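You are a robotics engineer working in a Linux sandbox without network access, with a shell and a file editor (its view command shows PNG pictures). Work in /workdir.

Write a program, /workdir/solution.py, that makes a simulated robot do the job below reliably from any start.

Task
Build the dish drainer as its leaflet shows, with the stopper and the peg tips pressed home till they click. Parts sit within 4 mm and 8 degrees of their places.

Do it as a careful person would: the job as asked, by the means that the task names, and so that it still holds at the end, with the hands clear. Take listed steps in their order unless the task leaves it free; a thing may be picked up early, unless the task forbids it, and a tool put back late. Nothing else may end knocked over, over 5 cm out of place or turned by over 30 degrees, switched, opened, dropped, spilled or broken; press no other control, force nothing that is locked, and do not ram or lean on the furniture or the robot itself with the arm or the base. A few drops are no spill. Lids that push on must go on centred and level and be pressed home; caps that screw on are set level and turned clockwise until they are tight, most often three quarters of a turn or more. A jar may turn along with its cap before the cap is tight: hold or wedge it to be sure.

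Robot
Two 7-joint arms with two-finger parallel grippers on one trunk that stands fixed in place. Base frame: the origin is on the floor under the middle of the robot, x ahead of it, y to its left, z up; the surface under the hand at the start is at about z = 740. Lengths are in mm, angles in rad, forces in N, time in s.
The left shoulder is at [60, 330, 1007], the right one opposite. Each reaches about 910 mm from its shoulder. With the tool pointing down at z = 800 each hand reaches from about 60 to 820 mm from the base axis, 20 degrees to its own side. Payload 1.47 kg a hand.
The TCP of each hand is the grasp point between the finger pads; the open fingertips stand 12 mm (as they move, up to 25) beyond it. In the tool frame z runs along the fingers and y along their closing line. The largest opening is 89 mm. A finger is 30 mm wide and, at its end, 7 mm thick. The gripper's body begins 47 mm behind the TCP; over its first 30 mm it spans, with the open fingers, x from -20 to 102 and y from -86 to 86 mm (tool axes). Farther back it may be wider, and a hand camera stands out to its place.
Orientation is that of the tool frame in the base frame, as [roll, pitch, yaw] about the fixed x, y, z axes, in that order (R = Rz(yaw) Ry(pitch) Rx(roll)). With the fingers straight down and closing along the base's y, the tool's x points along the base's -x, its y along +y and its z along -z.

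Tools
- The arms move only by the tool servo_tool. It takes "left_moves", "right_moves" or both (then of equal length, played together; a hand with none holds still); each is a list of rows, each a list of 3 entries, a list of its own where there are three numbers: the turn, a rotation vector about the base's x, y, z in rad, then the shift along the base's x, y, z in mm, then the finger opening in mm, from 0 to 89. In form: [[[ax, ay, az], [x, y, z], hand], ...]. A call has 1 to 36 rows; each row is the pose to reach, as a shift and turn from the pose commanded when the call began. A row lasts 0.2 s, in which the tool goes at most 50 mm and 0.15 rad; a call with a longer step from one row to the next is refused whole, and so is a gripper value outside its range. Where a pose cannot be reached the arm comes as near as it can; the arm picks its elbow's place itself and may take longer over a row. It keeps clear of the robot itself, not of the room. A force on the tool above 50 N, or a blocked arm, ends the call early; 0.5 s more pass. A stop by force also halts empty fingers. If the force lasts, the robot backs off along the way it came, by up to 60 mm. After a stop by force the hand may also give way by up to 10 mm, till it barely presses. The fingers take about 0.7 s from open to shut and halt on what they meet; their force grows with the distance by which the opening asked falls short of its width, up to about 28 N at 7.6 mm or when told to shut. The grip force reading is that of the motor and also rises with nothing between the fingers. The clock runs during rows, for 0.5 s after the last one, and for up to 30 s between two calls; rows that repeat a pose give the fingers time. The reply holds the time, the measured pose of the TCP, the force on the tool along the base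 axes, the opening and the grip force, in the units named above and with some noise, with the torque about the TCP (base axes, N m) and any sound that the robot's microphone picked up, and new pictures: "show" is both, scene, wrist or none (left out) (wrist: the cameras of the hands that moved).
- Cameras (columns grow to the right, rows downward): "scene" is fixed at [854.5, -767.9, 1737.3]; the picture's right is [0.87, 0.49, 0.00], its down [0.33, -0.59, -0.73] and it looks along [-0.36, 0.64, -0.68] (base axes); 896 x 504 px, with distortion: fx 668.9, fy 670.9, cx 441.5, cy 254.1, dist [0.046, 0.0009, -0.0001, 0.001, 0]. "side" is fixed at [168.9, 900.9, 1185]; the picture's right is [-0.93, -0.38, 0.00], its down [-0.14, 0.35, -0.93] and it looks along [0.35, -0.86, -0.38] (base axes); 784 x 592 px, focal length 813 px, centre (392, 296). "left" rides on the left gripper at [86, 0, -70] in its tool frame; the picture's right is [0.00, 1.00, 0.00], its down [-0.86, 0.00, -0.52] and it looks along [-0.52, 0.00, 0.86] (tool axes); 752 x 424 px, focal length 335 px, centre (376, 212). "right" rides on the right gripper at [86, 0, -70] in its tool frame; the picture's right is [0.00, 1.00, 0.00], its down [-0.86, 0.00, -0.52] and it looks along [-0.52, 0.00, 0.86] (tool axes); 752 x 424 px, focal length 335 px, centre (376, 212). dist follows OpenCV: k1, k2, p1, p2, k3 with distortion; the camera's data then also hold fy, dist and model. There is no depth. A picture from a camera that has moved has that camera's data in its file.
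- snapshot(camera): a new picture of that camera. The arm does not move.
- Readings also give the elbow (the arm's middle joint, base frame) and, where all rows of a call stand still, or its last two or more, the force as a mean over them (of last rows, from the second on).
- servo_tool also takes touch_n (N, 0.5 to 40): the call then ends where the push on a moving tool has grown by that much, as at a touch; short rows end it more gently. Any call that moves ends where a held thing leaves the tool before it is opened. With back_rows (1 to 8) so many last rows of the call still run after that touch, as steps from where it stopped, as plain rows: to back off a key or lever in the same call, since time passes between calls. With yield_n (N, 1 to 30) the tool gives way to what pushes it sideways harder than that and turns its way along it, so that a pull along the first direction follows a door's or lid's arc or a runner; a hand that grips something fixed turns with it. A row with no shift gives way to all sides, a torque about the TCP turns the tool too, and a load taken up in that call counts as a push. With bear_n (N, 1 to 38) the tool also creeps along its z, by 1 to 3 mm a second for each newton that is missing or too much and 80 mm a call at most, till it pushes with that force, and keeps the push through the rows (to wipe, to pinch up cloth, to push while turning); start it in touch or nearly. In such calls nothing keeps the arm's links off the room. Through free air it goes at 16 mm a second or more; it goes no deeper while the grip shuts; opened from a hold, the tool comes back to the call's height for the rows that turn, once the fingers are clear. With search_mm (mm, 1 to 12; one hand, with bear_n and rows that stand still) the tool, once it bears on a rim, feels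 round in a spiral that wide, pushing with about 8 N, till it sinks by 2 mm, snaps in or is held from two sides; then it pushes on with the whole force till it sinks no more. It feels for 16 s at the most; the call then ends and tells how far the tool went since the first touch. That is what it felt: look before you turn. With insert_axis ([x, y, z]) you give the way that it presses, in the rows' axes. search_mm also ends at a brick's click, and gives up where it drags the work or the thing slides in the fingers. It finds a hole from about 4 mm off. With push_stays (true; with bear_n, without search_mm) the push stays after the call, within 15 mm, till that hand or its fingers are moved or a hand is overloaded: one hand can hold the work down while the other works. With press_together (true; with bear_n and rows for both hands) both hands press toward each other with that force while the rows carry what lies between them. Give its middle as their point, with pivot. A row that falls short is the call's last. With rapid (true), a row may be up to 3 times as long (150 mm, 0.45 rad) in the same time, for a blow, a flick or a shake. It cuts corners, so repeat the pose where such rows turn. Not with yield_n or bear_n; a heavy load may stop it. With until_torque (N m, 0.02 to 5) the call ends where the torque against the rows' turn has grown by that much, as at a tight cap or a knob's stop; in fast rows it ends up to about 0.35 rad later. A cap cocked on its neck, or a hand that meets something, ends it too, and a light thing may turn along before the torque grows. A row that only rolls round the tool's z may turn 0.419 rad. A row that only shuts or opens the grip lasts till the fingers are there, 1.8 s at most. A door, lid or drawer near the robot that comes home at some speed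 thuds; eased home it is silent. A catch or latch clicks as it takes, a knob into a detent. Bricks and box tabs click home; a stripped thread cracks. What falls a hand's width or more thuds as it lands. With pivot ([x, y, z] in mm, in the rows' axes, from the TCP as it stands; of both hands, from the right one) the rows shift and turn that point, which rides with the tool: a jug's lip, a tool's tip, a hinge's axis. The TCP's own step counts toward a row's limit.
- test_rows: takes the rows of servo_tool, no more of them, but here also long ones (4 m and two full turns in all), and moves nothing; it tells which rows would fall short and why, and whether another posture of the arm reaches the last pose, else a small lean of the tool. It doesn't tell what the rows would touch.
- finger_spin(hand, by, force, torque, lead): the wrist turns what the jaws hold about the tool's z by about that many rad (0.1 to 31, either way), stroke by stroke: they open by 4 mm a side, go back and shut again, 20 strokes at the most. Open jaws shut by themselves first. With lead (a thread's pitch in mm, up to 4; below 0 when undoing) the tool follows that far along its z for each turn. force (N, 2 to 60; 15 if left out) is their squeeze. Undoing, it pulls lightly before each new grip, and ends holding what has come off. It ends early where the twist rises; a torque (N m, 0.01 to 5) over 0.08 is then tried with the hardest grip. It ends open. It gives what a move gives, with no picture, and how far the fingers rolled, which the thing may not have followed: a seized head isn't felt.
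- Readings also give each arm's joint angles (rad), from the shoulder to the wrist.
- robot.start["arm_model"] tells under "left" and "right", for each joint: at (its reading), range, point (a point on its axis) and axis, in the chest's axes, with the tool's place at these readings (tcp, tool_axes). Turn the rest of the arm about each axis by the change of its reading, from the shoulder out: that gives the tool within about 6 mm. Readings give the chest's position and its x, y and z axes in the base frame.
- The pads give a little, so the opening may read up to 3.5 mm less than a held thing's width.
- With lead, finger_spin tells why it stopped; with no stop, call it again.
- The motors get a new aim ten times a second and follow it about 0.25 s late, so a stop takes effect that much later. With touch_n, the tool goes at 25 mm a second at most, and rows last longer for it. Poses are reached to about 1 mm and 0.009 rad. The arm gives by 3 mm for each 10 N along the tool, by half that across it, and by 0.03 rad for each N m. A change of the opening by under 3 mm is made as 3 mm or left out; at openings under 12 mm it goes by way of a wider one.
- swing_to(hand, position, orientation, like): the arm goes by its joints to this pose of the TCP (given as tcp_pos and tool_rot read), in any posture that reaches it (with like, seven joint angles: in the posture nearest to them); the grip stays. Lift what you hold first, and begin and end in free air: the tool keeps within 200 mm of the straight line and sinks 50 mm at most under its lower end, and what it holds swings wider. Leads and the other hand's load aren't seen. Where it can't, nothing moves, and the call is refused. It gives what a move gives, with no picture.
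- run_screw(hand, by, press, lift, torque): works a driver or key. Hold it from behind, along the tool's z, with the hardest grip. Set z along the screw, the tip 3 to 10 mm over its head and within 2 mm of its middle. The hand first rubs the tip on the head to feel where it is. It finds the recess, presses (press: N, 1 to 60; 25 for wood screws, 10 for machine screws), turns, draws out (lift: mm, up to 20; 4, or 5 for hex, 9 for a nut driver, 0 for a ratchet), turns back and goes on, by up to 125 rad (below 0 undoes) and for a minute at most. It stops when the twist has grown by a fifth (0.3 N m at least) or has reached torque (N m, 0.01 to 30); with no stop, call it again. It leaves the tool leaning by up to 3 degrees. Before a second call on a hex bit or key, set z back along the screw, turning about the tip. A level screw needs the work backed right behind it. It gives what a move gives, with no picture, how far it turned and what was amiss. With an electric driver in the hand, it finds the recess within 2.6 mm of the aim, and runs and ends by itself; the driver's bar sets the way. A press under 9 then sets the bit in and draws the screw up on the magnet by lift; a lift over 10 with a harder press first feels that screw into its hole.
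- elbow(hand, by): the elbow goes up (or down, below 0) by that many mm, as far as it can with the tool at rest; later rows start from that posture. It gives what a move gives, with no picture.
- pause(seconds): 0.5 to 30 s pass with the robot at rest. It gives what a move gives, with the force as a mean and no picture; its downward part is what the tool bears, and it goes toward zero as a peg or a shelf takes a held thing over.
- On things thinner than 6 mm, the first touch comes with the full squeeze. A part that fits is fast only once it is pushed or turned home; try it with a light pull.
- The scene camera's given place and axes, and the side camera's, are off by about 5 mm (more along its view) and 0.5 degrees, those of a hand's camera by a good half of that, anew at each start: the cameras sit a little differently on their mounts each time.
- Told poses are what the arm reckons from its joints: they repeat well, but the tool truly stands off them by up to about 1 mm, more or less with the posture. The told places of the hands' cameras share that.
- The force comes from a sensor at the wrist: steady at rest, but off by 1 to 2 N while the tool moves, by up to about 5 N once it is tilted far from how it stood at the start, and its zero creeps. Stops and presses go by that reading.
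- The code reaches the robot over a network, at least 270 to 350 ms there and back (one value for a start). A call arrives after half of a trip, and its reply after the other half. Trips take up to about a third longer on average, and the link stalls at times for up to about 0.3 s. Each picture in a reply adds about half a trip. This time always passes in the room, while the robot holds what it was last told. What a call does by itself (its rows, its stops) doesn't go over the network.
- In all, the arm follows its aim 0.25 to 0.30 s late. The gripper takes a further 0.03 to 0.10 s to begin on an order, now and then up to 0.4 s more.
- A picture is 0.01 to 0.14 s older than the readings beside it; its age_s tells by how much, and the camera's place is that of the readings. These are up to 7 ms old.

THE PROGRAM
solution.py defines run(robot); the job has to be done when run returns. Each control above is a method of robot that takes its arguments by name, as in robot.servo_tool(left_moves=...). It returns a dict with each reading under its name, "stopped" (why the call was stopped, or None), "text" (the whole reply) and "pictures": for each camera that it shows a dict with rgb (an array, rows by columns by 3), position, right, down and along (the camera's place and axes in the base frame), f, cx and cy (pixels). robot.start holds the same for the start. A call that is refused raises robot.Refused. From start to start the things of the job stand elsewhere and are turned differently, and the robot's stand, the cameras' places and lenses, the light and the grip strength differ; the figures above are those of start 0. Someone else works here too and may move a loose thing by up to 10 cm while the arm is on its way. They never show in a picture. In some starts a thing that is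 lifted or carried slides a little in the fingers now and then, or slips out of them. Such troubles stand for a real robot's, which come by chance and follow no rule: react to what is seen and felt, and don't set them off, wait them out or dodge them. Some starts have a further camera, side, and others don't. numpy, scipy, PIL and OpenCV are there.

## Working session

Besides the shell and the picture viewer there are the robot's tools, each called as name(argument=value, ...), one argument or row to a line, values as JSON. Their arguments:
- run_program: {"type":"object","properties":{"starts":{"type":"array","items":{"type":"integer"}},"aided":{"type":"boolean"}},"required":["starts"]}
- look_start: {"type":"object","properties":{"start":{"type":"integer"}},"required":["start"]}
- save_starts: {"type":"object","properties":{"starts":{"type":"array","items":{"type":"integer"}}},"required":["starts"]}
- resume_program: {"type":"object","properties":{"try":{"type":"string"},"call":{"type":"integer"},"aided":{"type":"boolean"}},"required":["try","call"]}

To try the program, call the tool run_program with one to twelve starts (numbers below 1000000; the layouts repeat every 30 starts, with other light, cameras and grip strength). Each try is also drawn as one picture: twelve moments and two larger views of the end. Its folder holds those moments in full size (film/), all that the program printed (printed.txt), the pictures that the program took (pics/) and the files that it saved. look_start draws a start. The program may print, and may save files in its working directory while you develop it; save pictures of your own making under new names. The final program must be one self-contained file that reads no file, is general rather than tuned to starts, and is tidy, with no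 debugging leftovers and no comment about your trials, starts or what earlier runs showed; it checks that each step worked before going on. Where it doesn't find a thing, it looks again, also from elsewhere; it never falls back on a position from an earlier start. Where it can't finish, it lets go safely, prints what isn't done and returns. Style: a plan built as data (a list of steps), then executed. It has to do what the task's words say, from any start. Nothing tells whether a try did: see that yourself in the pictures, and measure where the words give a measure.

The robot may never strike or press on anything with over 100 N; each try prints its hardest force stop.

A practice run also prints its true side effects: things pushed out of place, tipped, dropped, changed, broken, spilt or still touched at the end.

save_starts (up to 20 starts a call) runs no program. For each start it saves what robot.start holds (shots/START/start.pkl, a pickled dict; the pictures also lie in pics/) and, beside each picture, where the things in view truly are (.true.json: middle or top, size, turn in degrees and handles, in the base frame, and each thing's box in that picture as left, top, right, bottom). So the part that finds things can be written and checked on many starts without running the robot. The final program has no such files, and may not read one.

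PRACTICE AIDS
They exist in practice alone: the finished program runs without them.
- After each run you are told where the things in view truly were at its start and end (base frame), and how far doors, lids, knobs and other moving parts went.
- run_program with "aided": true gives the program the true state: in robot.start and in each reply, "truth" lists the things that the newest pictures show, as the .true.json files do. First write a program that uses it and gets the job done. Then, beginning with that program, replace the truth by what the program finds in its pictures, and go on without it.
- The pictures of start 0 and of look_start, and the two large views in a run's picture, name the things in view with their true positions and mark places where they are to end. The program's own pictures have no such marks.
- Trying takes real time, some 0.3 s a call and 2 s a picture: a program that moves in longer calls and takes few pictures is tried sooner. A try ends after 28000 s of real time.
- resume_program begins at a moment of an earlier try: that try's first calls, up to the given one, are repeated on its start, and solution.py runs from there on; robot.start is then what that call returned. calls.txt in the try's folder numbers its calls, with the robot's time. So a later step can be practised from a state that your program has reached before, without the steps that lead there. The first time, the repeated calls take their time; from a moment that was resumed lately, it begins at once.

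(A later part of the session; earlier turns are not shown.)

```bash
cd /workdir && cat src/00_head.py src/10_geometry.py src/20_parts.py
```

```text
"""Builds the dish drainer in the order of its leaflet.

The hand cameras find the parts by matching edge models, and are themselves calibrated
on the tray. PLAN lists the steps. For each, a grasp is chosen that is in reach and clear
of everything, the part is picked up, measured in the fingers together with its place,
pushed home by feel, and looked at once more. Lengths are in mm, angles in rad, forces in N.
"""
import copy
import math
from contextlib import suppress
from dataclasses import dataclass, field, replace
from functools import cached_property
from itertools import islice, product

import cv2
import numpy as np
from scipy import fft, ndimage
from scipy.spatial import KDTree
from scipy.spatial.transform import Rotation

TABLE_Z = 740.0
DEG = math.pi / 180


# ---------------------------------------------------------------- geometry

AHEAD, SIDEWAYS, UP = np.eye(3)


def pose(position=(0, 0, 0), rotation=None):
    """A rigid motion as a 4 x 4 matrix."""
    T = np.eye(4)
    T[:3, 3] = position
    if rotation is not None:
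        T[:3, :3] = rotation
    return T


def turn(x=0.0, y=0.0, z=0.0):
    """The pose that turns by a rotation vector."""
    return pose(rotation=Rotation.from_rotvec([x, y, z]).as_matrix())


def shift(x=0.0, y=0.0, z=0.0):
    return pose((x, y, z))


def upright(x, y, z, yaw=0.0):
    return shift(x, y, z) @ turn(z=yaw)


def inverse(T):
    return pose(-T[:3, :3].T @ T[:3, 3], T[:3, :3].T)


def apply(T, points):
    return np.asarray(points, float) @ T[:3, :3].T + T[:3, 3]


def rotvec(T):
    return Rotation.from_matrix(T[:3, :3]).as_rotvec()


def twist(six):
    """The pose of a shift and a rotation vector."""
    return shift(*six[:3]) @ turn(*six[3:])


def untwist(T):
    return np.r_[T[:3, 3], rotvec(T)]


def yaw_of(T):
    return math.atan2(T[1, 0], T[0, 0])


def lean_of(T):
    return math.acos(min(1.0, max(-1.0, T[2, 2])))


def norm(v):
    return float(np.linalg.norm(v))


def unit(v):
    return v / np.maximum(np.linalg.norm(v, axis=-1, keepdims=True), 1e-9)


def wrap(angle, period=2 * math.pi):
    return (angle + period / 2) % period - period / 2


def triads(triangles):
    """For each triangle, the axes of a frame that is fixed to it."""
    along = unit(triangles[:, 1] - triangles[:, 0])
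    normal = unit(np.cross(along, triangles[:, 2] - triangles[:, 0]))
    return np.stack([along, np.cross(normal, along), normal], axis=-1)


def sides(triangles):
    return np.linalg.norm(triangles - np.roll(triangles, 1, axis=1), axis=-1)


def circle(radius, z, x=0.0, y=0.0, n=24):
    a = np.arange(n) * 2 * math.pi / n
    return np.c_[x + radius * np.cos(a), y + radius * np.sin(a), np.full(n, float(z))]


def oblong(half_x, half_y, z, corner=0.0, x=0.0, y=0.0):
    """A level rectangle with round corners, anticlockwise from above."""
    points = []
    for k, (sx, sy) in enumerate([(1, 1), (-1, 1), (-1, -1), (1, -1)]):
        for a in (np.linspace(0, 1, 5) if corner else [0.5]):
            a = (k + a) * math.pi / 2
            points.append([x + sx * (half_x - corner) + corner * math.cos(a),
                           y + sy * (half_y - corner) + corner * math.sin(a), z])
    return np.array(points, float)


def lathe(profile, x=0.0, y=0.0):
    return np.vstack([circle(r, z, x, y) for r, z in profile])


class Box:
    """A solid box, for clearances and for what hides what."""

    def __init__(self, T, half):
        self.T, self.half = T, np.asarray(half, float)

    @staticmethod
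    def between(low, high):
        low, high = np.asarray(low, float), np.asarray(high, float)
        return Box(pose((low + high) / 2), np.abs(high - low) / 2)

    @staticmethod
    def along(a, b, half):
        """A square bar from one point to another."""
        way = unit(b - a)
        axis = unit(np.cross(UP, way) + (1e-6, 0, 0))
        return Box(shift(*(a + b) / 2) @ turn(*axis * math.acos(way[2])), (half, half, norm(b - a) / 2))

    def moved(self, T):
        return Box(T @ self.T, self.half)

    def local(self, points):
        return (points - self.T[:3, 3]) @ self.T[:3, :3]

    def distance(self, points):
        """Signed distance of each point from the surface."""
        d = np.abs(self.local(points)) - self.half
        return np.linalg.norm(np.maximum(d, 0), axis=-1) + np.minimum(d.max(axis=-1), 0)

    def hides(self, eye, points, margin=0.0):
        """Which of the points have this box between them and the eye."""
        start = self.local(eye)
        ray = self.local(points) - start
        ray[np.abs(ray) < 1e-9] = 1e-9
        a, b = (-self.half - margin - start) / ray, (self.half + margin - start) / ray
        enter, leave = np.minimum(a, b).max(axis=-1), np.maximum(a, b).min(axis=-1)
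        return (enter < leave) & (leave > 0) & (enter < 1 - (2 + 2 * margin) / np.linalg.norm(ray, axis=-1))

    def skin(self, step):
        """Points spread over the surface."""
        axes = [np.linspace(-h, h, max(2, math.ceil(2 * h / step) + 1)) for h in self.half]
        grid = np.stack(np.meshgrid(*axes), -1).reshape(-1, 3)
        return apply(self.T, grid[(np.abs(grid) > self.half - 1e-6).any(axis=1)])


def lowest(boxes, T):
    """The height of the lowest corner of boxes that ride on a pose."""
    return min(box.T[2, 3] - np.abs(box.T[2, :3]) @ box.half for box in (box.moved(T) for box in boxes))


# ---------------------------------------------------------------- the hand's shape

PAD_HALF = 15.0
FINGERS_DOWN = turn(x=math.pi)


def fingertip(opening):
    """How far the fingertips stand beyond the TCP; they swing on 55 mm links."""
    return math.sqrt(55 ** 2 - (opening / 2 - 9) ** 2) - 30


def tilt_of(tool):
    """By how many degrees the fingers are tilted from straight down; the camera side rises with the tilt."""
    return math.degrees(math.atan2(tool[2, 0], -tool[2, 2]))


def finger_boxes(opening):
    tip, side = fingertip(opening), opening / 2
    boxes = []
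    for s in (-1, 1):
        boxes += [Box.between((-PAD_HALF, s * side, tip - 38), (PAD_HALF, s * (side + 7), tip)),
                  Box.between((-PAD_HALF, s * (side + 6), tip - 42), (PAD_HALF, s * (side + 13), tip - 7)),
                  Box.between((-PAD_HALF, s * (side + 2), -50), (PAD_HALF, s * (side + 19), tip - 36))]
    return boxes


def body_boxes(opening):
    tip, side = fingertip(opening), opening / 2
    boxes = [Box.between((-24, -54, -100), (31, 54, -47)), Box.between((-40, -52, -165), (40, 52, -100)),
             Box.between((-58, -20, -124), (-30, 20, -84)), Box.between((35, -8, -126), (88, 8, -88)),
             Box.between((74, -15, -101), (111, 15, -63)), Box.between((-55, -55, -300), (55, 55, -165))]
    for s in (-1, 1):
        boxes += [Box.between((-9, s * side, -88), (9, s * (side + 32), tip - 46)),
                  Box.between((-9, s * side, -88), (9, s * (0.8 * side + 54), 1.8 * tip - 80))]
    return boxes


# ---------------------------------------------------------------- the things

@dataclass
class Edge:
    """An edge that a camera can see.

    style is "outline" (of convex pieces), "rim" (an anticlockwise loop on a face that looks
    towards facing), "line" (an open rim) or "wire". looks lists colours, each with +1 where
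    the inside has more of it than the outside and -1 where it has less.
    """
    style: str
    pieces: list
    looks: tuple
    trust: float = 1.0
    radius: float = 0.0
    sunk: bool = False
    facing: tuple = (0, 0, 1)


@dataclass
class Grasp:
    """The tool's pose on a part. A usual grasp comes and goes along the part's axis, any other along the fingers."""
    tool: np.ndarray
    width: float
    opening: float
    cost: float
    usual: bool = True

    def backed(self, by):
        return shift(z=by) @ self.tool if self.usual else self.tool @ shift(z=-by)


@dataclass
class Span:
    """Where a part can be pinched however it lies: along axis, or across it for a rod. The fingertips go depth past point.

    The edges of a plate can also be pinched somewhat askew. A depth below 0 is a shallow pinch, for want of room.
    """
    point: tuple
    axis: tuple
    width: float
    depth: float
    rod: bool = False
    edges: bool = False

    def frames(self, T):
        """Yields the ways to pinch a part at this pose: a frame with y along the closing line, the width and the depth."""
        for side in (1, -1):
            axis = side * T[:3, :3] @ self.axis
            closing = np.cross(UP, axis) if self.rod else axis
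            if norm(closing[:2]) < (0.3 if self.rod else 0.5):
                continue
            closing = unit(closing)
            faces = [np.cross(closing, axis)] if self.rod else [face for face in T[:3, :3].T if abs(face @ closing) < 0.5]
            top = max(faces + [-face for face in faces], key=lambda face: face[2])
            frame, roll = pose(apply(T, self.point), np.c_[np.cross(closing, top), closing, top]), math.asin(closing[2])
            for askew in (0, roll / 2, roll) if self.edges and abs(roll) > 4 * DEG else [0]:
                if abs(askew) < 28 * DEG:
                    yield frame @ turn(x=-askew), self.width * math.cos(askew), self.depth + self.width / 2 * abs(math.sin(askew))


@dataclass(eq=False)
class Kind:
    """A kind of thing; its frame stands in the middle of its foot.

    folds is its symmetry about z, 0 if round; a reversible thing is the same upside down.
    proof is the share of its edges that must be seen.
    """
    name: str
    edges: list
    solids: list
    folds: int
    grasps: list = field(default_factory=list)
    proof: float = 0.45
    reversible: bool = False
    spans: list = field(default_factory=list)

    def __post_init__(self):
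        self.skin = np.vstack([box.T[:3, 3] for box in self.solids] + [box.skin(8) for box in self.solids])
        self.height = self.skin[:, 2].max()
        self.middle = shift(z=self.height / 2)
        self.flip = self.middle @ turn(y=math.pi) @ inverse(self.middle)
        self.size = np.ptp(self.skin, axis=0).max()
        self.small = self.size < 30

    def turns(self):
        n = self.folds or 24
        return [turn(z=2 * math.pi * k / n) for k in range(n)]

    def bottom(self, T):
        return min(apply(T, piece)[:, 2].min() - edge.radius for edge in self.edges for piece in edge.pieces)

    def lift(self, grasp):
        """How far the hand draws back to clear the thing, or rises to draw it out of its rack."""
        ends = apply(grasp.tool, [(x, 0, fingertip(grasp.width)) for x in (-PAD_HALF, PAD_HALF)])
        return max(self.height - ends[:, 2].min() + 10, 34) if grasp.usual else 40

    def odd_grasps(self, T, tilts=(0, 15, -15, 30, -30, 45, -40, 60), depths=(0, 5), spares=(13, 7)):
        """Grasps from above of a thing at any pose, clear of the table and of the thing itself."""
        grasps = []
        ways = [(span, *way) for span in self.spans for way in span.frames(T)]
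        for (span, frame, width, depth), deeper, spare in product(ways, depths, spares):
            cost = (1 + norm(span.point - self.middle[:3, 3]) / 40 + 3 * abs(frame[2, 1]) + (13 - spare) / 2
                    + (depth - span.depth - deeper) / 3 + max(0, -span.depth))
            for grasp in pinches(-depth - deeper, width, spare, tilts if span.depth > 0 else [0], cost=cost):
                tool = frame @ grasp.tool
                sunk = TABLE_Z + 0.3 - lowest(finger_boxes(width) + finger_boxes(grasp.opening), tool)
                tool = shift(z=max(sunk, 0)) @ tool
                own = apply(inverse(tool) @ T, self.skin)
                shut = width * (1.42 if span.rod else 1) + 3
                if (sunk < 1.5 and -50 < tilt_of(tool) < 75 and lowest(body_boxes(grasp.opening), tool) > TABLE_Z + 4
                        and all(box.distance(own).min() > 0 for box in finger_boxes(shut) + body_boxes(shut))):
                    grasps.append(Grasp(inverse(T) @ tool, grasp.width, grasp.opening, grasp.cost + slant(tilt_of(tool)) / 3, usual=False))
        return grasps

    def laid_flat(self, T):
        """The nearest pose in which the thing stands or lies square on a level floor."""
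        up = T[2, :3]
        axes = np.eye(3) if self.folds else np.array([UP, unit(up * (1, 1, 0))])
        axis = axes[np.abs(axes @ up).argmax()]
        swing = Rotation.align_vectors([up], [axis * np.sign(axis @ up)])[0]
        return T @ self.middle @ pose(rotation=swing.as_matrix()) @ inverse(self.middle)

    def rests(self):
        """Poses on the floor in many attitudes, the lowest first."""
        rests = []
        for lean in np.linspace(0, math.pi / 2, 5) if self.reversible else np.linspace(0, math.pi, 9):
            ways = max(1, 2 * round(4 * math.sin(lean))) if self.folds else 1
            for k in range(ways):
                T = turn(y=lean) @ turn(z=k * math.pi / ways)
                rests.append(shift(z=-self.bottom(T)) @ T)
        return sorted(rests, key=lambda T: (T @ self.middle)[2, 3])


BRIGHT, DARK = (("light", 1),), (("light", -1),)
TEAL, RED, WOOD = (("teal", 1),), (("red", 1),), (("wood", 1),)
PALE = (("light", 1), ("wood", -1), ("light", -0.5))


def block(half_x, half_y, low, high, corner=0.0):
    return np.vstack([oblong(half_x, half_y, z, corner) for z in (low, high)])


def post(half_x, half_y, low, high, x=0.0, y=0.0):
    return Box.between((x - half_x, y - half_y, low), (x + half_x, y + half_y, high))


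def walls(half_x, half_y, thick, high):
    return ([post(thick / 2, half_y, 0, high, x=s * (half_x - thick / 2)) for s in (-1, 1)]
            + [post(half_x, thick / 2, 0, high, y=s * (half_y - thick / 2)) for s in (-1, 1)])


def slant(tilt):
    """The cost of a tilt of the tool."""
    return tilt / 20 if tilt > 0 else -tilt / 10


def pinches(floor, width, spare, tilts, x=0.0, heading=0.0, cost=0.0):
    """Grasps about the upright line at x, with the fingers' lowest corner at height floor."""
    grasps = []
    for tilt in tilts:
        side = math.copysign(1, tilt)
        corner = (x - side * (PAD_HALF - 13 * min(abs(tilt) / 45, 1)), 0, floor)
        tool = (turn(z=heading) @ shift(*corner) @ turn(y=-tilt * DEG) @ FINGERS_DOWN
                @ shift(side * PAD_HALF, 0, -fingertip(width)))
        grasps.append(Grasp(tool, width, width + spare, cost + slant(tilt)))
    return grasps


def hoop_wire(on_arch, on_leg=1):
    """Points along the middle of a hoop's wire."""
    a, leg = np.linspace(0, math.pi, on_arch), np.linspace((50, 0, 3), (50, 0, 55.3), on_leg, endpoint=False)
    return np.vstack([leg, np.c_[50 * np.cos(a), 0 * a, 55.3 + 42.3 * np.sin(a)], leg[::-1] * (-1, 1, 1)])


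def wire_boxes(points, radius):
    return [Box(shift(*(a + b) / 2) @ turn(y=-math.atan2(b[2] - a[2], b[0] - a[0])),
                (norm(b - a) / 2 + 1, radius, radius + 0.5)) for a, b in zip(points, points[1:])]


def printed(points):
    """Points of the leaflet, given across it and up its slope."""
    return np.array([(u, v * math.cos(60 * DEG), v * math.sin(60 * DEG)) for u, v in points])


FLOOR = 4.8
RAIL_X, RAIL_Y, PIN_X = -67.5, 50.0, 96.0
HOLES = [(k - 2.5) * 29.0 for k in range(6)]
SOCKETS = [(74.5, y) for y in (72.0, 0.0, -72.0)]
DRAIN, SEAT = (140.6, -62.0), (140.5, 42.0)
PINS = [(RAIL_X + x, y) for x in (-PIN_X, PIN_X) for y in (-RAIL_Y, RAIL_Y)]
TILTS = (0, 10, 20, 30, 40, 50, -12, -25)

TRAY = Kind(
    "tray",
    [Edge("outline", [block(180, 110.3, 0, 20.5, 8)], DARK, trust=0.3)]
    + [Edge("outline", [lathe([(4.1, 5), (4.1, 16), (3.3, 18)], *p)], BRIGHT) for p in PINS]
    + [Edge("rim", [circle(6.25, 25.6, *p)], DARK) for p in SOCKETS]
    + [Edge("rim", [circle(10.65, 26.7, *p)], BRIGHT, trust=0.5) for p in SOCKETS]
    + [Edge("rim", [circle(8.95, 10.2, *DRAIN)], DARK), Edge("rim", [circle(13.1, 10.2, *DRAIN)], BRIGHT, trust=0.5),
       Edge("rim", [oblong(32, 57.8, 13.5, 0, *SEAT)], BRIGHT, trust=0.3)],
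    walls(180, 110, 5, 21) + [post(180, 110, 0, FLOOR), post(13, 13, 0, 10, *DRAIN)] + [wall.moved(shift(*SEAT)) for wall in walls(32, 58, 3.4, 13)]
    + [post(4, 4, 0, 19, *p) for p in PINS] + [post(10.5, 10.5, 0, 27, *p) for p in SOCKETS],
    folds=1)

STOPPER = Kind(
    "stopper",
    [Edge("outline", [lathe([(8, 0), (8.7, 5.5)]), lathe([(13, 5.5), (13, 8.6)]), lathe([(7, 8.6), (7, 22), (5.6, 23.4)])], RED)],
    [post(13, 13, 0, 8.6), post(7, 7, 0, 23.4)],
    folds=0, grasps=pinches(10.5, 14, 14, TILTS),
    spans=[Span((0, 0, z), UP, 14, 4, rod=True) for z in (15, 20)] + [Span((0, 0, 7), UP, 26, 7, rod=True)])

RAIL = Kind(
    "rail",
    [Edge("outline", [block(105, 10, 0, 20)], WOOD, trust=0.4)]
    + [Edge("rim", [circle(4.3 if abs(x) == PIN_X else 3.5, 10 + 10 * s, x)[::s]], DARK, facing=(0, 0, s))
       for x in (-PIN_X, *HOLES, PIN_X) for s in (1, -1)],
    [post(105, 10, 0, 20)],
    folds=2, reversible=True, grasps=sum((pinches(4, 20, 14, (0, 15, 30, -15), x=x, cost=abs(x) / 15) for x in (0, -30, 30)), []),
    spans=[Span((x, 0, 10), axis, 20, 6) for x in (-75, -50, 0, 50, 75) for axis in (SIDEWAYS, UP)]
    + [Span((x, 0, 10), axis, 20, -7) for x in (-30, 0, 30) for axis in (SIDEWAYS, UP)])

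HOOP = Kind(
    "hoop",
    [Edge("wire", [hoop_wire(25)], PALE, radius=3.05)]
    + [Edge("line", [s * circle(1.9, 0, 50)[np.arange(-4, 5)]], PALE, facing=(s, 0, 0)) for s in (-1, 1)],
    wire_boxes(hoop_wire(7), 3),
    folds=2, grasps=pinches(69, 6, 8, (0, 15, 30), x=36), proof=0.4,
    spans=[Span((x, 0, z), axis, 6, 2.2, rod=axis is UP) for x in (-50, 50) for z in (16, 38) for axis in (UP, AHEAD)]
    + [Span((0, 0, 97), AHEAD, 6, 2.2, rod=True)])

HOLDER = Kind(
    "holder",
    [Edge("outline", [np.vstack([block(54, 28, 0, 99.8, 4), oblong(53.4, 27.4, 100.4, 3.4)])], PALE, trust=0.5),
     Edge("rim", [oblong(51.5, 25.3, 100, 2.7)], DARK)]
    + [Edge("rim", [circle(1.75, 2 + 2 * s, x + dx, y, n=12)[::s]], DARK, sunk=s > 0, facing=(0, 0, s))
       for x in (-35.3, 0, 35.3) for dx in (-5, 5) for y in (-11.3, 0, 11.3) for s in (1, -1)],
    walls(54, 28, 2.7, 100),
    folds=2, grasps=pinches(70, 56, 18, TILTS)
    + pinches(78, 2.7, 14, (0, 20, 30, 40, 50), heading=math.pi / 2, cost=3.0), proof=0.4,
    spans=[Span((x, 0, z), SIDEWAYS, 56, 8) for x in (-38, 38) for z in (18, 50, 82)]
    + [Span((x, y, 92), AHEAD, 2.7, 5) for x in (-52.65, 52.65) for y in (-8, 8)])
for wall_pinch in HOLDER.grasps[len(TILTS):]:
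    wall_pinch.tool = shift(x=52.65) @ wall_pinch.tool

DIVIDER = Kind(
    "divider",
    [Edge("outline", [block(24, 1.5, 0, 112)], TEAL)],
    [post(24, 1.5, 0, 112)],
    folds=2, reversible=True, grasps=pinches(90, 3, 13, (0, 15, -12)) + pinches(99, 48, 12, (0, 10, 20, 30, 40), heading=math.pi / 2, cost=2.0),
    spans=[Span((0, 0, z), AHEAD, 48, 1.1, edges=True) for z in (16, 36, 56, 76, 96)]
    + [Span((x, 0, z), SIDEWAYS, 3, 4) for x in (-14, 14) for z in (16, 96)])

PEG = Kind(
    "peg",
    [Edge("outline", [lathe([(5, 0), (6, 1), (6, 102)]), lathe([(4.5, 102), (4.5, 114), (3.6, 115)])],
          (("wood", 1), ("light", 1), ("light", -0.5)))],
    [post(6, 6, 0, 115)],
    folds=0, grasps=pinches(70, 12, 14, TILTS), proof=0.4, spans=[Span((0, 0, z), UP, 12, 5, rod=True) for z in (14, 35, 60, 85)])

TIP = Kind(
    "tip",
    [Edge("outline", [lathe([(9, 0), (9, 15.3), (7.8, 18.5), (5.3, 20.2), (1, 21)])], TEAL),
     Edge("rim", [circle(4.6, 0)[::-1]], DARK, facing=-UP)],
    [post(9, 9, 0, 21)],
    folds=0, grasps=pinches(3, 18, 14, TILTS), spans=[Span((0, 0, z), UP, 18, 7, rod=True) for z in (8, 13)])

RACK_HOLES = [36 * (k - 2.5) for k in range(6)]
HOOP_RACK = Kind(
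    "hoop rack",
    [Edge("outline", [block(105, 10, 0, 20) + (0, y, 0) for y in (-50, 50)] + [block(105, 45, 0, 4)], WOOD, trust=0.4)]
    + [Edge("rim", [oblong(105, 10, 20, y=y)], WOOD + BRIGHT, trust=0.4) for y in (-50, 50)]
    + [Edge("rim", [circle(3.5, 20, x, y, n=12)], DARK) for x in RACK_HOLES for y in (-50, 50)],
    [post(105, 10, 0, 20, y=-50), post(105, 10, 0, 20, y=50), post(105, 60, 0, 5)],
    folds=2)

BLOCK_HOLES, BLOCK_SLOTS = (-90, -45, 0), (44, 89)
PEG_BLOCK = Kind(
    "peg block",
    [Edge("outline", [block(113, 35, 0, 25)], WOOD), Edge("rim", [oblong(113, 35, 25)], WOOD + BRIGHT, trust=0.5)]
    + [Edge("rim", [circle(6.3, 25, x)], DARK, trust=0.5) for x in BLOCK_HOLES],
    [post(113, 35, 0, 25)],
    folds=2)

LEAFLET_FACE = (0, -math.sin(60 * DEG), math.cos(60 * DEG))
LEAFLET = Kind(
    "leaflet",
    [Edge("rim", [printed(p)], DARK, facing=LEAFLET_FACE)
     for p in ([(45, 17.5), (157, 17.5), (157, 86), (45, 86)], [(-197.5, 222), (-129.5, 196), (-106.5, 225), (-171.5, 248)])]
    + [Edge("line", [printed([(-165.5, 52), (-68.5, 18), (-35.5, 55)])], DARK, facing=LEAFLET_FACE)]
    + [Edge("line", [printed([(u, 131), (u + 70, 107), (u + 90, 135)])], DARK, facing=LEAFLET_FACE)
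       for u in (-196.5, -95.5, 5.5, 106)],
    [Box(turn(x=60 * DEG) @ shift(0, 150, -4), (212, 158, 6)), post(150, 75, 0, 110, y=140), post(212, 100, 0, 4, y=100)],
    folds=1, proof=0.4)

RACKED = {
    HOOP_RACK: [(HOOP, upright(x, 0, 4, math.pi / 2)) for x in RACK_HOLES],
    PEG_BLOCK: [(PEG, upright(x, 0, 4)) for x in BLOCK_HOLES] + [(DIVIDER, upright(x, 0, 4, math.pi / 2)) for x in BLOCK_SLOTS],
}


class Thing:
    """A thing in the room. It moves along with its host: a rack, the tray, another part or a hand."""

    def __init__(self, kind, T, host=None):
        self.kind, self.host, self.pushes = kind, host, 0
        self.T = T

    @property
    def T(self):
        return self.host.T @ self.local if self.host else self.local

    @T.setter
    def T(self, T):
        self.local = twist(untwist(inverse(self.host.T) @ T if self.host else T))

    def attach(self, host):
        T, self.host = self.T, host
        self.T = T

    def stands(self):
        return lean_of(self.T) < (15 if self.kind.small else 5) * DEG

    def middle(self):
        return (self.T @ self.kind.middle)[:3, 3]

    def boxes(self):
        T = self.T
        return [b.moved(T) for b in self.kind.solids]
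```

```bash
cd /workdir && cat src/30_vision.py src/40_hand.py
```

```text
# ---------------------------------------------------------------- vision

COLOURS = {"light": (1 / 3, 1 / 3, 1 / 3), "teal": (-1, 0.55, 0.45), "red": (0.8, -0.5, -0.3), "wood": (0.7, 0.3, -1)}
PIXEL_ERROR = 1.0


def look_up(image, uv, how=cv2.INTER_LINEAR):
    uv = (uv - 0.5).astype(np.float32)
    return cv2.remap(image, uv[..., 0], uv[..., 1], how, borderMode=cv2.BORDER_REPLICATE)


class Camera:
    def __init__(self, T, f, centre):
        self.T, self.f, self.centre = T, f, np.asarray(centre, float)

    def project(self, points):
        """Pixels and depths of points."""
        q = (points - self.T[:3, 3]) @ self.T[:3, :3]
        return self.centre + self.f * q[..., :2] / np.maximum(q[..., 2:], 1.0), q[..., 2]

    def slopes(self, points):
        """How the pixels change as the points move: n x 2 x 3."""
        uv, depth = self.project(points)
        R = self.T[:3, :3]
        return (self.f * R.T[None, :2] - (uv - self.centre)[..., None] * R[:, 2]) / depth[:, None, None]

    def trace(self, edge, T, step=3.0):
        """Points along an edge as it is seen from here, and their outward normals in the picture."""
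        eye, found = self.T[:3, 3], []
        pieces = [apply(T, p) for p in edge.pieces]
        if edge.style in ("rim", "line") and unit(eye - pieces[0].mean(axis=0)) @ T[:3, :3] @ edge.facing < 0.25:
            return np.zeros((0, 3)), np.zeros((0, 2))
        pixels = [self.project(p)[0].astype(np.float32) for p in pieces]
        for k, (points, uv) in enumerate(zip(pieces, pixels)):
            order = cv2.convexHull(uv, returnPoints=False)[:, 0] if edge.style == "outline" else np.arange(len(uv))[::-1]
            if edge.style in ("outline", "rim"):
                order = np.r_[order, order[0]]
            points, uv = points[order], uv[order]
            depth = np.maximum(self.project(points)[1], 1.0)
            run = np.r_[0, np.cumsum(np.linalg.norm(np.diff(uv, axis=0), axis=1))]
            n = int(np.clip(run[-1] / step, 8, 240))
            at = (np.arange(n) + 0.5) * run[-1] / n
            i = np.clip(np.searchsorted(run, at) - 1, 0, len(run) - 2)
            t = (at - run[i]) / np.maximum(run[i + 1] - run[i], 1e-9)
            t = t * depth[i] / (t * depth[i] + (1 - t) * depth[i + 1])
            X = points[i] + (points[i + 1] - points[i]) * t[:, None]
            normals = unit(uv[i + 1] - uv[i])[:, ::-1] * (1, -1)
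            if edge.style == "wire":
                out = unit(np.cross(points[i + 1] - points[i], X - eye)) * edge.radius
                out *= np.sign(((self.project(X + out)[0] - self.project(X)[0]) * normals).sum(axis=1))[:, None]
                X, normals = np.vstack([X + out, X - out]), np.vstack([normals, -normals])
            for other in pixels[:k] + pixels[k + 1:]:
                hull = cv2.convexHull(other)
                keep = np.array([cv2.pointPolygonTest(hull, (u, v), True) < -1 for u, v in self.project(X)[0]], bool)
                X, normals = X[keep], normals[keep]
            found.append((X, normals))
        return np.vstack([f[0] for f in found]), np.vstack([f[1] for f in found])


class View(Camera):
    """A hand camera's picture. Its place follows the hand's calibration."""

    def __init__(self, hand, picture):
        self.hand, self.tool = hand, hand.T
        self.f, self.centre = picture["f"], np.array([picture["cx"], picture["cy"]])
        self.blinds = [b.moved(hand.T) for b in finger_boxes(hand.opening) + body_boxes(hand.opening)[:1]] + hand.other.boxes()
        rgb = np.asarray(picture["rgb"], np.float32)[..., :3]
        self.size = np.array(rgb.shape[1::-1])
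        few = rgb[::4, ::4].reshape(-1, 3)
        grey = few[(np.ptp(few, axis=1) < 0.25 * few.max(axis=1)) & (few.max(axis=1) < 245) & (few.min(axis=1) > 40)]
        self.rgb = rgb * (grey.mean() / grey.mean(axis=0)) if len(grey) > 500 else rgb
        self.cache, self.open = {}, np.ones(rgb.shape[:2], np.float32)

    @property
    def T(self):
        return self.tool @ self.hand.mount

    def ignoring(self, things):
        """This view with the edges of known things blotted out, and the leaflet's drawings dimmed."""
        view = copy.copy(self)
        view.cache, view.open = {}, self.open.copy()
        for thing in sorted(things, key=lambda thing: thing.kind is not LEAFLET):
            if thing.kind is LEAFLET:
                uv, depth = self.project(apply(thing.T, printed(product(range(-210, 211, 30), range(0, 301, 30)))))
                if (depth > 20).any():
                    cv2.fillConvexPoly(view.open, cv2.convexHull(np.int32(uv[depth > 20])), 0.5)
            for _, X, _, _ in self.samples(thing.kind, thing.T, []):
                for u, v in self.project(X)[0]:
                    cv2.circle(view.open, (int(u), int(v)), 2, 0.0, -1)
        return view

    def channel(self, colour):
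        """The picture in one colour, and the slope per pixel at which an edge begins to count."""
        if colour not in self.cache:
            image = cv2.GaussianBlur(self.rgb @ np.float32(COLOURS[colour]), (0, 0), 0.7)
            grain = np.median(np.abs(image[::3, 2:] - image[::3, :-2])) / 2
            self.cache[colour] = image, max(2.5, 5 * float(grain))
        return self.cache[colour]

    def gradient(self, colour, blur, uv):
        """The direction in which a colour grows at these pixels: of length 1 at a clear edge, shorter elsewhere."""
        if (colour, blur) not in self.cache:
            image, least = self.channel(colour)
            dy, dx = np.gradient(cv2.GaussianBlur(image, (0, 0), blur))
            scale = np.sqrt(dx ** 2 + dy ** 2 + (2.5 * least / blur) ** 2)
            self.cache[colour, blur] = np.uint8(np.dstack([dx, dy]) * (self.open / scale)[..., None] * 127 + 128.5)
        return (np.float32(look_up(self.cache[colour, blur], uv)) - 128) / 127

    @cached_property
    def ridges(self):
        """How much each pixel looks like the middle of a thin white line, from 0 to 1."""
        image, least = self.channel("light")
        image = cv2.GaussianBlur(image, (0, 0), 1.0)
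        steps = [np.rint(far * way).astype(int) for way in circle(1, 0, n=16)[:8, :2] for far in (4, 6)]
        rise = np.max([image - np.maximum(np.roll(image, step, (0, 1)), np.roll(image, -step, (0, 1))) for step in steps], axis=0)
        rise = np.maximum(rise, 0) / (4 * least)
        white = cv2.blur(np.ptp(self.rgb, axis=-1), (3, 3)) < 0.22 * image
        return np.float32(white * cv2.erode(self.open, np.ones((3, 3))) * rise ** 2 / (1 + rise ** 2))

    def sees(self, points, hiding=()):
        uv, depth = self.project(points)
        seen = (depth > 20) & (uv > 4).all(axis=-1) & (uv < self.size - 4).all(axis=-1)
        if seen.any():
            eye, low, high = self.T[:3, 3], uv[seen].min(axis=0), uv[seen].max(axis=0)
            for box in list(hiding) + self.blinds:
                middle, far = self.project(box.T[:3, 3])
                size = norm(box.half) + 2
                spread = 2.5 * self.f * size / max(far - size, 1e-3)
                if (middle + spread > low).all() and (middle - spread < high).all():
                    seen[seen] = ~box.hides(eye, points[seen], 0.7)
        return seen

    def samples(self, kind, T, hiding):
        """The visible edge points of a thing: (looks, points, normals, trust) for each sort of edge."""
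        sorts = {}
        for edge in kind.edges:
            X, normals = self.trace(edge, T)
            sorts.setdefault((edge.looks, edge.sunk), []).append((X, normals, np.full(len(X), edge.trust)))
        found = []
        for (looks, sunk), parts in sorts.items():
            X, normals, trust = (np.concatenate(p) for p in zip(*parts))
            seen = self.sees(X, hiding + [b.moved(T) for b in kind.solids if sunk])
            if seen.any():
                found.append((looks, X[seen], normals[seen], trust[seen]))
        return found

    def nearest_edges(self, looks, points, normals, reach):
        """For each point, how far out along its normal the picture has an edge, and how clear that is (0 to 1)."""
        offsets = np.arange(-reach - 1, reach + 1.1, 0.5)
        lines = self.project(points)[0][:, None] + normals[:, None] * offsets[:, None]
        along = (normals[:, ::-1] * (1, -1))[:, None]
        slope = 0
        for colour, sign in looks:
            image, least = self.channel(colour)
            profile = sum(look_up(image, lines + k * along, cv2.INTER_CUBIC) for k in (-1, 0, 1)) / 3
            slope = np.maximum(slope, sign * (profile[:, :-2] - profile[:, 2:]) / least)
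        left, mid, right, offsets = slope[:, :-2], slope[:, 1:-1], slope[:, 2:], offsets[2:-2]
        peaks = np.where((mid >= left) & (mid > right), mid, 0) * look_up(self.open, lines[:, 2:-2])
        best = np.arange(len(points)), (peaks * np.exp(-(offsets / reach) ** 2)).argmax(axis=1)
        fine = 0.25 * (left[best] - right[best]) / np.minimum(left[best] - 2 * mid[best] + right[best], -1e-6)
        return offsets[best[1]] + np.clip(fine, -0.3, 0.3), peaks[best] ** 2 / (1 + peaks[best] ** 2)


@dataclass
class Fit:
    """support is the share of the model's edges that the pictures bear out, ends that of the edges that run across them."""
    T: np.ndarray
    support: float = 0.0
    ends: float = 0.0
    count: int = 0

    def merit(self):
        return self.support * self.count / (self.count + 20)

    def gain(self):
        """A measure that favours the pose which explains the most."""
        return self.count * (self.support - 0.35)

    def proves(self, kind, leniency=1.0):
        return self.count >= 10 and self.support * leniency >= kind.proof

    def is_sure(self):
        return self.count >= 20 and self.support >= 0.58

    def disproves(self, kind, leniency=1.0):
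        return self.count >= 20 and self.support * leniency < kind.proof


def motion_slopes(slopes, points, frame):
    """How pixels change with a twist of the points in a frame: n x 2 x 6."""
    g = slopes @ frame[:3, :3]
    return np.concatenate([g, np.cross(apply(inverse(frame), points)[:, None], g)], axis=-1)


def rough_twist(kind, T, views, sigma, frame, hiding):
    """The twist, among many drawn within sigma, that lays the model best on the pictures' edges."""
    sets = []
    for view in views:
        for looks, X, normals, trust in view.samples(kind, T, hiding):
            few = slice(None, None, 1 + len(X) // 150)
            X, normals = X[few], normals[few]
            sets.append((view, looks, view.project(X)[0], motion_slopes(view.slopes(X), X, frame), normals, trust[few]))
    best, random = np.zeros(6), np.random.default_rng(0)
    total = sum(s[5].sum() for s in sets)
    for spread, blur, count in ((1.2, 2.5, 1500), (0.5, 2.5, 400), (0.3, 1.2, 400), (0.12, 1.2, 300)) if sets else ():
        tries = np.vstack([best, best + spread * sigma * random.standard_normal((count, 6))])
        score = -0.006 * ((tries / sigma) ** 2).sum(axis=1)
        for view, looks, uv, J, normals, trust in sets:
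            pixels = np.float32(uv) + (np.float32(tries) @ np.float32(J).reshape(-1, 6).T).reshape(len(tries), -1, 2)
            match = 0
            for colour, sign in looks:
                growth = view.gradient(colour, blur, pixels) * np.float32(-sign * normals)
                match = np.maximum(match, growth[..., 0] + growth[..., 1])
            score += match ** 2 @ trust / total
        best = tries[score.argmax()]
    return best


def fit(kind, T, views, sigma, frame=None, hiding=(), mount_sigma=None):
    """Refine a pose on the pictures' edges; sigma is the doubt about it, as a twist in frame.

    With mount_sigma the camera's place on the hand is refined along with it.
    """
    frame, hiding = T if frame is None else frame, list(hiding)
    hand, mount = views[0].hand, views[0].hand.mount
    doubt = np.maximum(np.r_[sigma, 0.3, np.zeros(6) if mount_sigma is None else mount_sigma], 1e-5)
    x = np.zeros(13)
    if mount_sigma is None:
        x[:6] = rough_twist(kind, T, views, doubt[:6], frame, hiding)
    for reach in (4.0, 3.0, 2.0, 2.0) if mount_sigma is None else (12.0, 9.0, 6.0, 4.0, 3.0, 2.0, 2.0):
        now, rows = frame @ twist(x[:6]) @ inverse(frame) @ T, []
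        for view in views:
            for looks, X, normals, trust in view.samples(kind, now, hiding):
                offset, clear = view.nearest_edges(looks, X, normals, reach)
                slopes = normals[:, None] @ view.slopes(X)
                J = np.c_[motion_slopes(slopes, X, frame @ twist(x[:6]))[:, 0], np.ones(len(X)),
                          -motion_slopes(slopes, X, view.T)[:, 0]]
                rows.append((J, offset - x[6], clear, trust, normals[:, 1] ** 4))
        if not rows:
            return Fit(T)
        J, miss, clear, trust, across = (np.concatenate(r) for r in zip(*rows))
        change = np.zeros(13)
        for scale in np.linspace(reach, max(reach / 4, 0.6), 5):
            weight = trust * clear / (1 + ((miss - J @ change) / scale) ** 2) ** 2 / PIXEL_ERROR ** 2
            change = np.linalg.solve(J.T @ (J * weight[:, None]) + np.diag(doubt ** -2), J.T @ (weight * miss) - x / doubt ** 2)
        x += change
        if mount_sigma is not None:
            hand.mount = mount @ twist(x[7:])
    borne = trust * clear * np.exp(-((miss - J @ change) / 1.5) ** 2)
    return Fit(frame @ twist(x[:6]) @ inverse(frame) @ T, borne.sum() / trust.sum(), borne @ across / (trust @ across + 1e-9), len(miss))


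class Survey:
    """Pictures laid onto level planes over a part of the table, to search them for things."""

    def __init__(self, views, low, high, cell=2.5):
        self.views, self.cell = views, cell
        self.xs, self.ys = np.arange(low[0], high[0], cell), np.arange(low[1], high[1], cell)
        self.shape = tuple(fft.next_fast_len(len(a) + int(230 / cell)) for a in (self.xs, self.ys))
        self.planes, self.spectra = {}, {}

    def plane(self, z):
        """For each view, the homography from cells at height z to pixels, and the cells that it sees."""
        if z not in self.planes:
            X = np.stack(np.broadcast_arrays(self.xs[::3, None], self.ys[::3], z), -1)
            cells = np.array([[0, self.cell, self.xs[0]], [self.cell, 0, self.ys[0]], [0, 0, z], [0, 0, 1]])
            self.planes[z] = []
            for view in self.views:
                lens = np.array([[view.f, 0, view.centre[0] - 0.5], [0, view.f, view.centre[1] - 0.5], [0, 0, 1]])
                self.planes[z].append((view, lens @ inverse(view.T)[:3] @ cells, view.sees(X)))
        return self.planes[z]

    def spectrum(self, colour, z):
        """The spectrum of the edge directions at height z, as complex numbers."""
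        if (colour, z) not in self.spectra:
            total, count, size = 0, 0, (len(self.ys), len(self.xs))
            for view, homography, seen in self.plane(z):
                image, least = view.channel(colour)
                if colour in ("teal", "red"):
                    image = np.maximum(image - 0.35 * view.channel("light")[0], 0) * 2
                dx, dy = np.gradient(cv2.GaussianBlur(self.laid(cv2.GaussianBlur(image, (0, 0), 1.0), homography), (0, 0), 0.8))
                seen = cv2.resize(np.float32(seen), size) > 0.99
                total = total + seen * self.laid(view.open, homography) * (dx + 1j * dy) / np.sqrt(dx ** 2 + dy ** 2 + (2 * least) ** 2)
                count = count + seen
            self.spectra[colour, z] = fft.fft2(np.complex64(total / np.maximum(count, 1)), self.shape)
        return self.spectra[colour, z]

    def wires(self, wire, known):
        """The likeliest poses of a bent white wire that may lie any way, best first. known lists the boxes of other things."""
        zs, size, volume = TABLE_Z + self.cell * np.arange(1, 56), (len(self.ys), len(self.xs)), []
        for z in zs:
            seen = [(cv2.resize(np.float32(seen), size) > 0.99, self.laid(view.ridges, homography)) for view, homography, seen in self.plane(z)]
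            volume.append(sum(a * b for a, b in seen) / np.maximum(sum(a for a, _ in seen), 3))
        volume, origin = np.dstack(volume), np.array([self.xs[0], self.ys[0], zs[0]])
        peaks = np.argwhere((volume > 0.3) & (volume >= ndimage.maximum_filter(volume, 3)))
        points = origin + self.cell * peaks[np.argsort(-volume[tuple(peaks.T)])]
        points = points[np.min([box.distance(points) for box in known], axis=0) > 1.5][:400]
        if len(points) < 3:
            return []
        found = np.random.default_rng(0).choice(points, (400000, 3))
        found = found[((sides(found) > 30) & (sides(found) < 120)).all(axis=1)][:8000]
        model = np.array(list(product(wire, repeat=3)))
        match = model[KDTree(sides(model)).query(sides(found), 4)[1].ravel()]
        found = found.repeat(4, axis=0)
        rotations = triads(found) @ triads(match).transpose(0, 2, 1)
        places = found.mean(axis=1) - (rotations @ match.mean(axis=1)[..., None])[..., 0]
        traces = wire @ rotations.transpose(0, 2, 1) + places[:, None]
        scores = ndimage.map_coordinates(ndimage.maximum_filter(volume, 2) ** 2, ((traces - origin) / self.cell).T, order=1).mean(axis=0)
        poses = []
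        while len(poses) < 8 and scores.max(initial=0) > 0.03:
            best = scores.argmax()
            poses.append(pose(places[best], rotations[best]))
            scores[np.linalg.norm(traces[:, [0, -1]].mean(axis=1) - traces[best, [0, -1]].mean(axis=0), axis=1) < 10] = 0
        return poses

    def laid(self, image, homography):
        return cv2.warpPerspective(image, homography, (len(self.ys), len(self.xs)),
                                   flags=cv2.INTER_LINEAR | cv2.WARP_INVERSE_MAP, borderMode=cv2.BORDER_REPLICATE)

    def search(self, kind, rest=np.eye(4), yaws=None):
        """Yields the likeliest poses of a thing that rests on the table like that, with their scores, best first."""
        above = Camera(shift(z=600) @ FINGERS_DOWN, 600.0, (0, 0))
        layers = {}
        for edge in kind.edges:
            X, normals = above.trace(edge, rest, step=2.0)
            if edge.sunk or not len(X):
                continue
            colour, sign = edge.looks[0]
            for (x, y, z), (u, v) in zip(X, normals):
                darker = sign * (u - 1j * v)
                mark = (x + 1j * y + 1.2 * darker, -darker / math.sqrt(len(X)))
                layers.setdefault((colour, TABLE_Z + 10 * round(z / 10)), []).append(mark)
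        layers = {key: np.array(marks).T for key, marks in layers.items()}
        weight = sum(np.abs(marks[1]).sum() for marks in layers.values())
        size = max(np.abs(marks[0]).max() for marks in layers.values())
        standing = lean_of(rest) < 0.1
        if yaws is None:
            span = 2 * math.pi / (max(kind.folds, 1) if standing else 1)
            yaws = [0.0] if standing and not kind.folds else np.arange(0, span, min(2 * self.cell / size, 0.3))
        best = np.zeros((len(self.xs), len(self.ys)), np.float32)
        best_yaw = np.zeros_like(best)
        for yaw in yaws:
            product = 0
            for key, marks in layers.items():
                where, normals = marks * np.exp(1j * yaw)
                stencil = np.zeros(self.shape, np.complex64)
                np.add.at(stencil, (np.rint(where.real / self.cell).astype(int), np.rint(where.imag / self.cell).astype(int)), normals)
                product = product + self.spectrum(*key) * fft.fft2(stencil).conj()
            score = fft.ifft2(product).real[:best.shape[0], :best.shape[1]] / weight
            best_yaw[score > best] = yaw
            best = np.maximum(best, score)
        while best.max() > 0.15:
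            i, j = np.unravel_index(best.argmax(), best.shape)
            yield best[i, j], upright(self.xs[i], self.ys[j], TABLE_Z, float(best_yaw[i, j])) @ rest
            best[np.hypot(self.xs[:, None] - self.xs[i], self.ys - self.ys[j]) < max(16, min(size / 2, 25))] = 0


# ---------------------------------------------------------------- the hands

class Trouble(Exception):
    """Something did not go as planned."""


def heading_of(tool):
    """The way a tool's camera side faces, from its closing line."""
    return math.atan2(tool[0, 1], -tool[1, 1])


def raised(T, by):
    return shift(z=by) @ T


class Hand:
    """An arm with its gripper and camera. T is the measured pose of its tool, aim the commanded one."""

    def __init__(self, robot, name, side):
        self.robot, self.name, self.side = robot, name, side
        start = robot.start
        self.shoulder = np.add(start["chest position"], start["arm_model"][name]["point"][0])
        self.heard, self.other = "", None
        self.read(start)
        self.aim, self.asked = self.T, min(self.opening, 89.0)
        camera = start["pictures"][name]
        axes = Rotation.from_matrix(np.array([camera["right"], camera["down"], camera["along"]]).T)
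        self.mount = inverse(self.T) @ pose(camera["position"], axes.as_matrix())
        self.home = upright(*self.shoulder + (250, 215 * side, 10), 40 * DEG * side) @ FINGERS_DOWN

    def read(self, reply):
        def reading(name):
            return np.array(reply[f"{self.name}_{name}"], float)

        self.T = pose(reading("tcp_pos"), Rotation.from_euler("xyz", reading("tool_rot")).as_matrix())
        self.opening, self.force = float(reading("opening")), reading("ft_force")
        self.elbow, joints = reading("elbow"), reading("joint angles")
        forearm = self.wrist(self.T) - self.elbow
        self.wound = max(abs(joints[0]), abs(joints[2]), abs(joints[4])) > 1.45 or joints[5] < 0
        rough = math.atan2(forearm[1], forearm[0]) + self.side * joints[6]
        self.heading = rough + wrap(heading_of(self.T) - rough)
        self.heard += " " + str(reply.get("heard", ""))

    def boxes(self):
        return ([box.moved(self.T) for box in finger_boxes(self.opening) + body_boxes(self.opening)]
                + [Box.along(self.wrist(self.T), self.elbow, 55)])

    @staticmethod
    def wrist(tool):
        return apply(tool, (0, 0, -247))

    def facing(self, point):
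        x, y, _ = point - self.shoulder
        return math.atan2(y, x)

    def bearing(self, tool):
        return self.facing(self.wrist(tool))

    def spin(self, tool):
        """How far the wrist is wound from its middle."""
        return wrap(heading_of(tool) - self.bearing(tool))

    def reach(self, tool):
        """How far the arm is from being stretched, and from being folded up."""
        x, y, z = apply(inverse(tool), self.shoulder) + (0, 0, 247)
        span = math.hypot(math.hypot(x, y) - 76, z)
        return 644 - span, span - 235

    def within_reach(self, tool):
        """The nearest pose at the same height that the arm reaches with ease."""
        for _ in range(60):
            far, near = self.reach(tool)
            if min(far, near) > 8:
                break
            tool = shift(*unit((tool[:3, 3] - self.shoulder) * (1, 1, 0)) * math.copysign(5, far - near)) @ tool
        return tool

    def leg(self, start, heading, end):
        """The pose as a function of the share of the way, and the turn in all. The wrist never winds past its end."""
        swing = wrap(heading_of(end) - heading)
        if abs(swing) > 0.3:
            swing = self.bearing(end) + self.spin(end) - heading
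        lean = rotvec(inverse(start) @ turn(z=-swing) @ end)

        def at(share):
            rotation = (turn(z=share * swing) @ start @ turn(*share * lean))[:3, :3]
            return pose(start[:3, 3] + share * (end[:3, 3] - start[:3, 3]), rotation)

        return at, swing, abs(swing) + norm(lean)

    def poses(self, waypoints, step, start=None):
        """Poses along the waypoints, at most step apart: a list for each leg."""
        here, heading = (self.aim, self.heading) if start is None else (start, self.bearing(start) + self.spin(start))
        legs = []
        for there in waypoints:
            at, swing, angle = self.leg(here, heading, there)
            n = 1 + int((norm(there[:3, 3] - here[:3, 3]) + 110 * angle) / step)
            legs.append([at((k + 1) / n) for k in range(n)])
            here, heading = there, heading + swing
        return legs

    def rows(self, poses):
        return [[rotvec(T @ inverse(self.aim)).tolist(), (T[:3, 3] - self.aim[:3, 3]).tolist(), self.asked] for T in poses]

    def can_follow(self, waypoints):
        poses = sum(self.poses(waypoints, 200), [])
        rows, last = self.rows(poses), np.zeros(3)
        for row in rows:
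            axis = unit(np.array(row[0]))
            last = row[0] + axis * 2 * math.pi * round((last - row[0]) @ axis / (2 * math.pi))
            row[0] = last.tolist()
        return "fall short" not in self.robot.test_rows(**{f"{self.name}_moves": rows[:36]})["text"]

    def play(self, poses, **options):
        """One call of the servo. Tells whether it ran to its end."""
        reply = self.robot.servo_tool(**{f"{self.name}_moves": self.rows(poses)}, **options)
        self.read(reply)
        off = untwist(inverse(poses[-1]) @ self.T)
        if reply["stopped"] or "bear_n" in options or norm(off[:3]) > 3 or norm(off[3:]) > 0.03:
            self.aim = self.T
        else:
            self.aim = poses[-1] @ twist(0.2 * off) if norm(self.force) < 3 else poses[-1]
        return not reply["stopped"]

    def is_at(self, target):
        return norm(self.T[:3, 3] - target[:3, 3]) < 4 and norm(rotvec(inverse(target) @ self.T)) < 0.04

    def move(self, target, step=45.0):
        """Go straight to a pose through free air, easing in and out."""
        for _ in range(2):
            at, _, angle = self.leg(self.aim, self.heading, target)
            distance = norm(target[:3, 3] - self.aim[:3, 3])
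            calls = 1 + int(max(angle / 2.8, distance / (21 * step)))
            n = 1 + int(1.5 * max(distance / step, angle / 0.14) / calls)
            shares = np.minimum(np.arange(1, n + 2) / n, 1)
            for k in range(calls):
                if not self.play([at((k + s * s * (3 - 2 * s)) / calls) for s in shares]):
                    raise Trouble(f"the {self.name} hand was stopped on its way")
            if self.is_at(target):
                return
        raise Trouble(f"the {self.name} hand fell short of its aim")

    def feel(self, target, force, step=4.0):
        """Go slowly to a pose. Tells whether it got there without meeting this force."""
        at = self.leg(self.aim, self.heading, target)[0]
        n = min(36, 1 + int(norm(target[:3, 3] - self.aim[:3, 3]) / step))
        return self.play([at((k + 1) / n) for k in range(n)], touch_n=force)

    def press(self, force, **options):
        """Bear straight down with this force, and ease off again."""
        self.play([self.aim] * 7, bear_n=force, insert_axis=[0, 0, -1], **options)

    def grip(self, opening, at=None):
        self.asked = float(min(max(opening, 0), 89))
        self.play([self.aim if at is None else at] * 4)

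    def look(self):
        return View(self, self.robot.snapshot(camera=self.name)["pictures"][self.name])

    def viewpoint(self, target, distance, heading=0.0, tilt=0.0):
        """The tool pose from which the camera looks straight at a point."""
        tool = turn(z=heading) @ turn(y=-tilt) @ FINGERS_DOWN
        return shift(*target - apply(tool @ self.mount, (0, 0, distance))) @ tool

    def unwind(self):
        """At home, take the posture from which the most is in reach."""
        with suppress(self.robot.Refused):
            self.read(self.robot.swing_to(
                hand=self.name, position=self.home[:3, 3].tolist(), like=[-0.7, -0.3, 0, 2.15, 0, 1.25, 0],
                orientation=Rotation.from_matrix(self.home[:3, :3]).as_euler("xyz").tolist()))
        self.aim = self.home

    def clearance(self, tool, opening, cloud, load=()):
        """The least distance between a cloud of points and the hand, its load and its forearm at this pose."""
        local = apply(inverse(tool), cloud)
        boxes = finger_boxes(opening) + body_boxes(opening) + list(load)
        ahead = max(box.T[2, 3] + norm(box.half) for box in boxes)
        near = local[(np.abs(local[:, :2]) < 160).all(axis=1) & (local[:, 2] < ahead + 30)]
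        gap = min([40.0] + [box.distance(near).min() for box in boxes if len(near)])
        wrist = self.wrist(tool)
        high, arm = cloud[cloud[:, 2] > min(wrist[2], self.shoulder[2]) - 110] - wrist, self.shoulder - wrist
        if len(high):
            along = np.clip(high @ arm / (arm @ arm), 0, 1)
            gap = min(gap, np.linalg.norm(high - along[:, None] * arm, axis=1).min() - 65)
        return float(gap)
```

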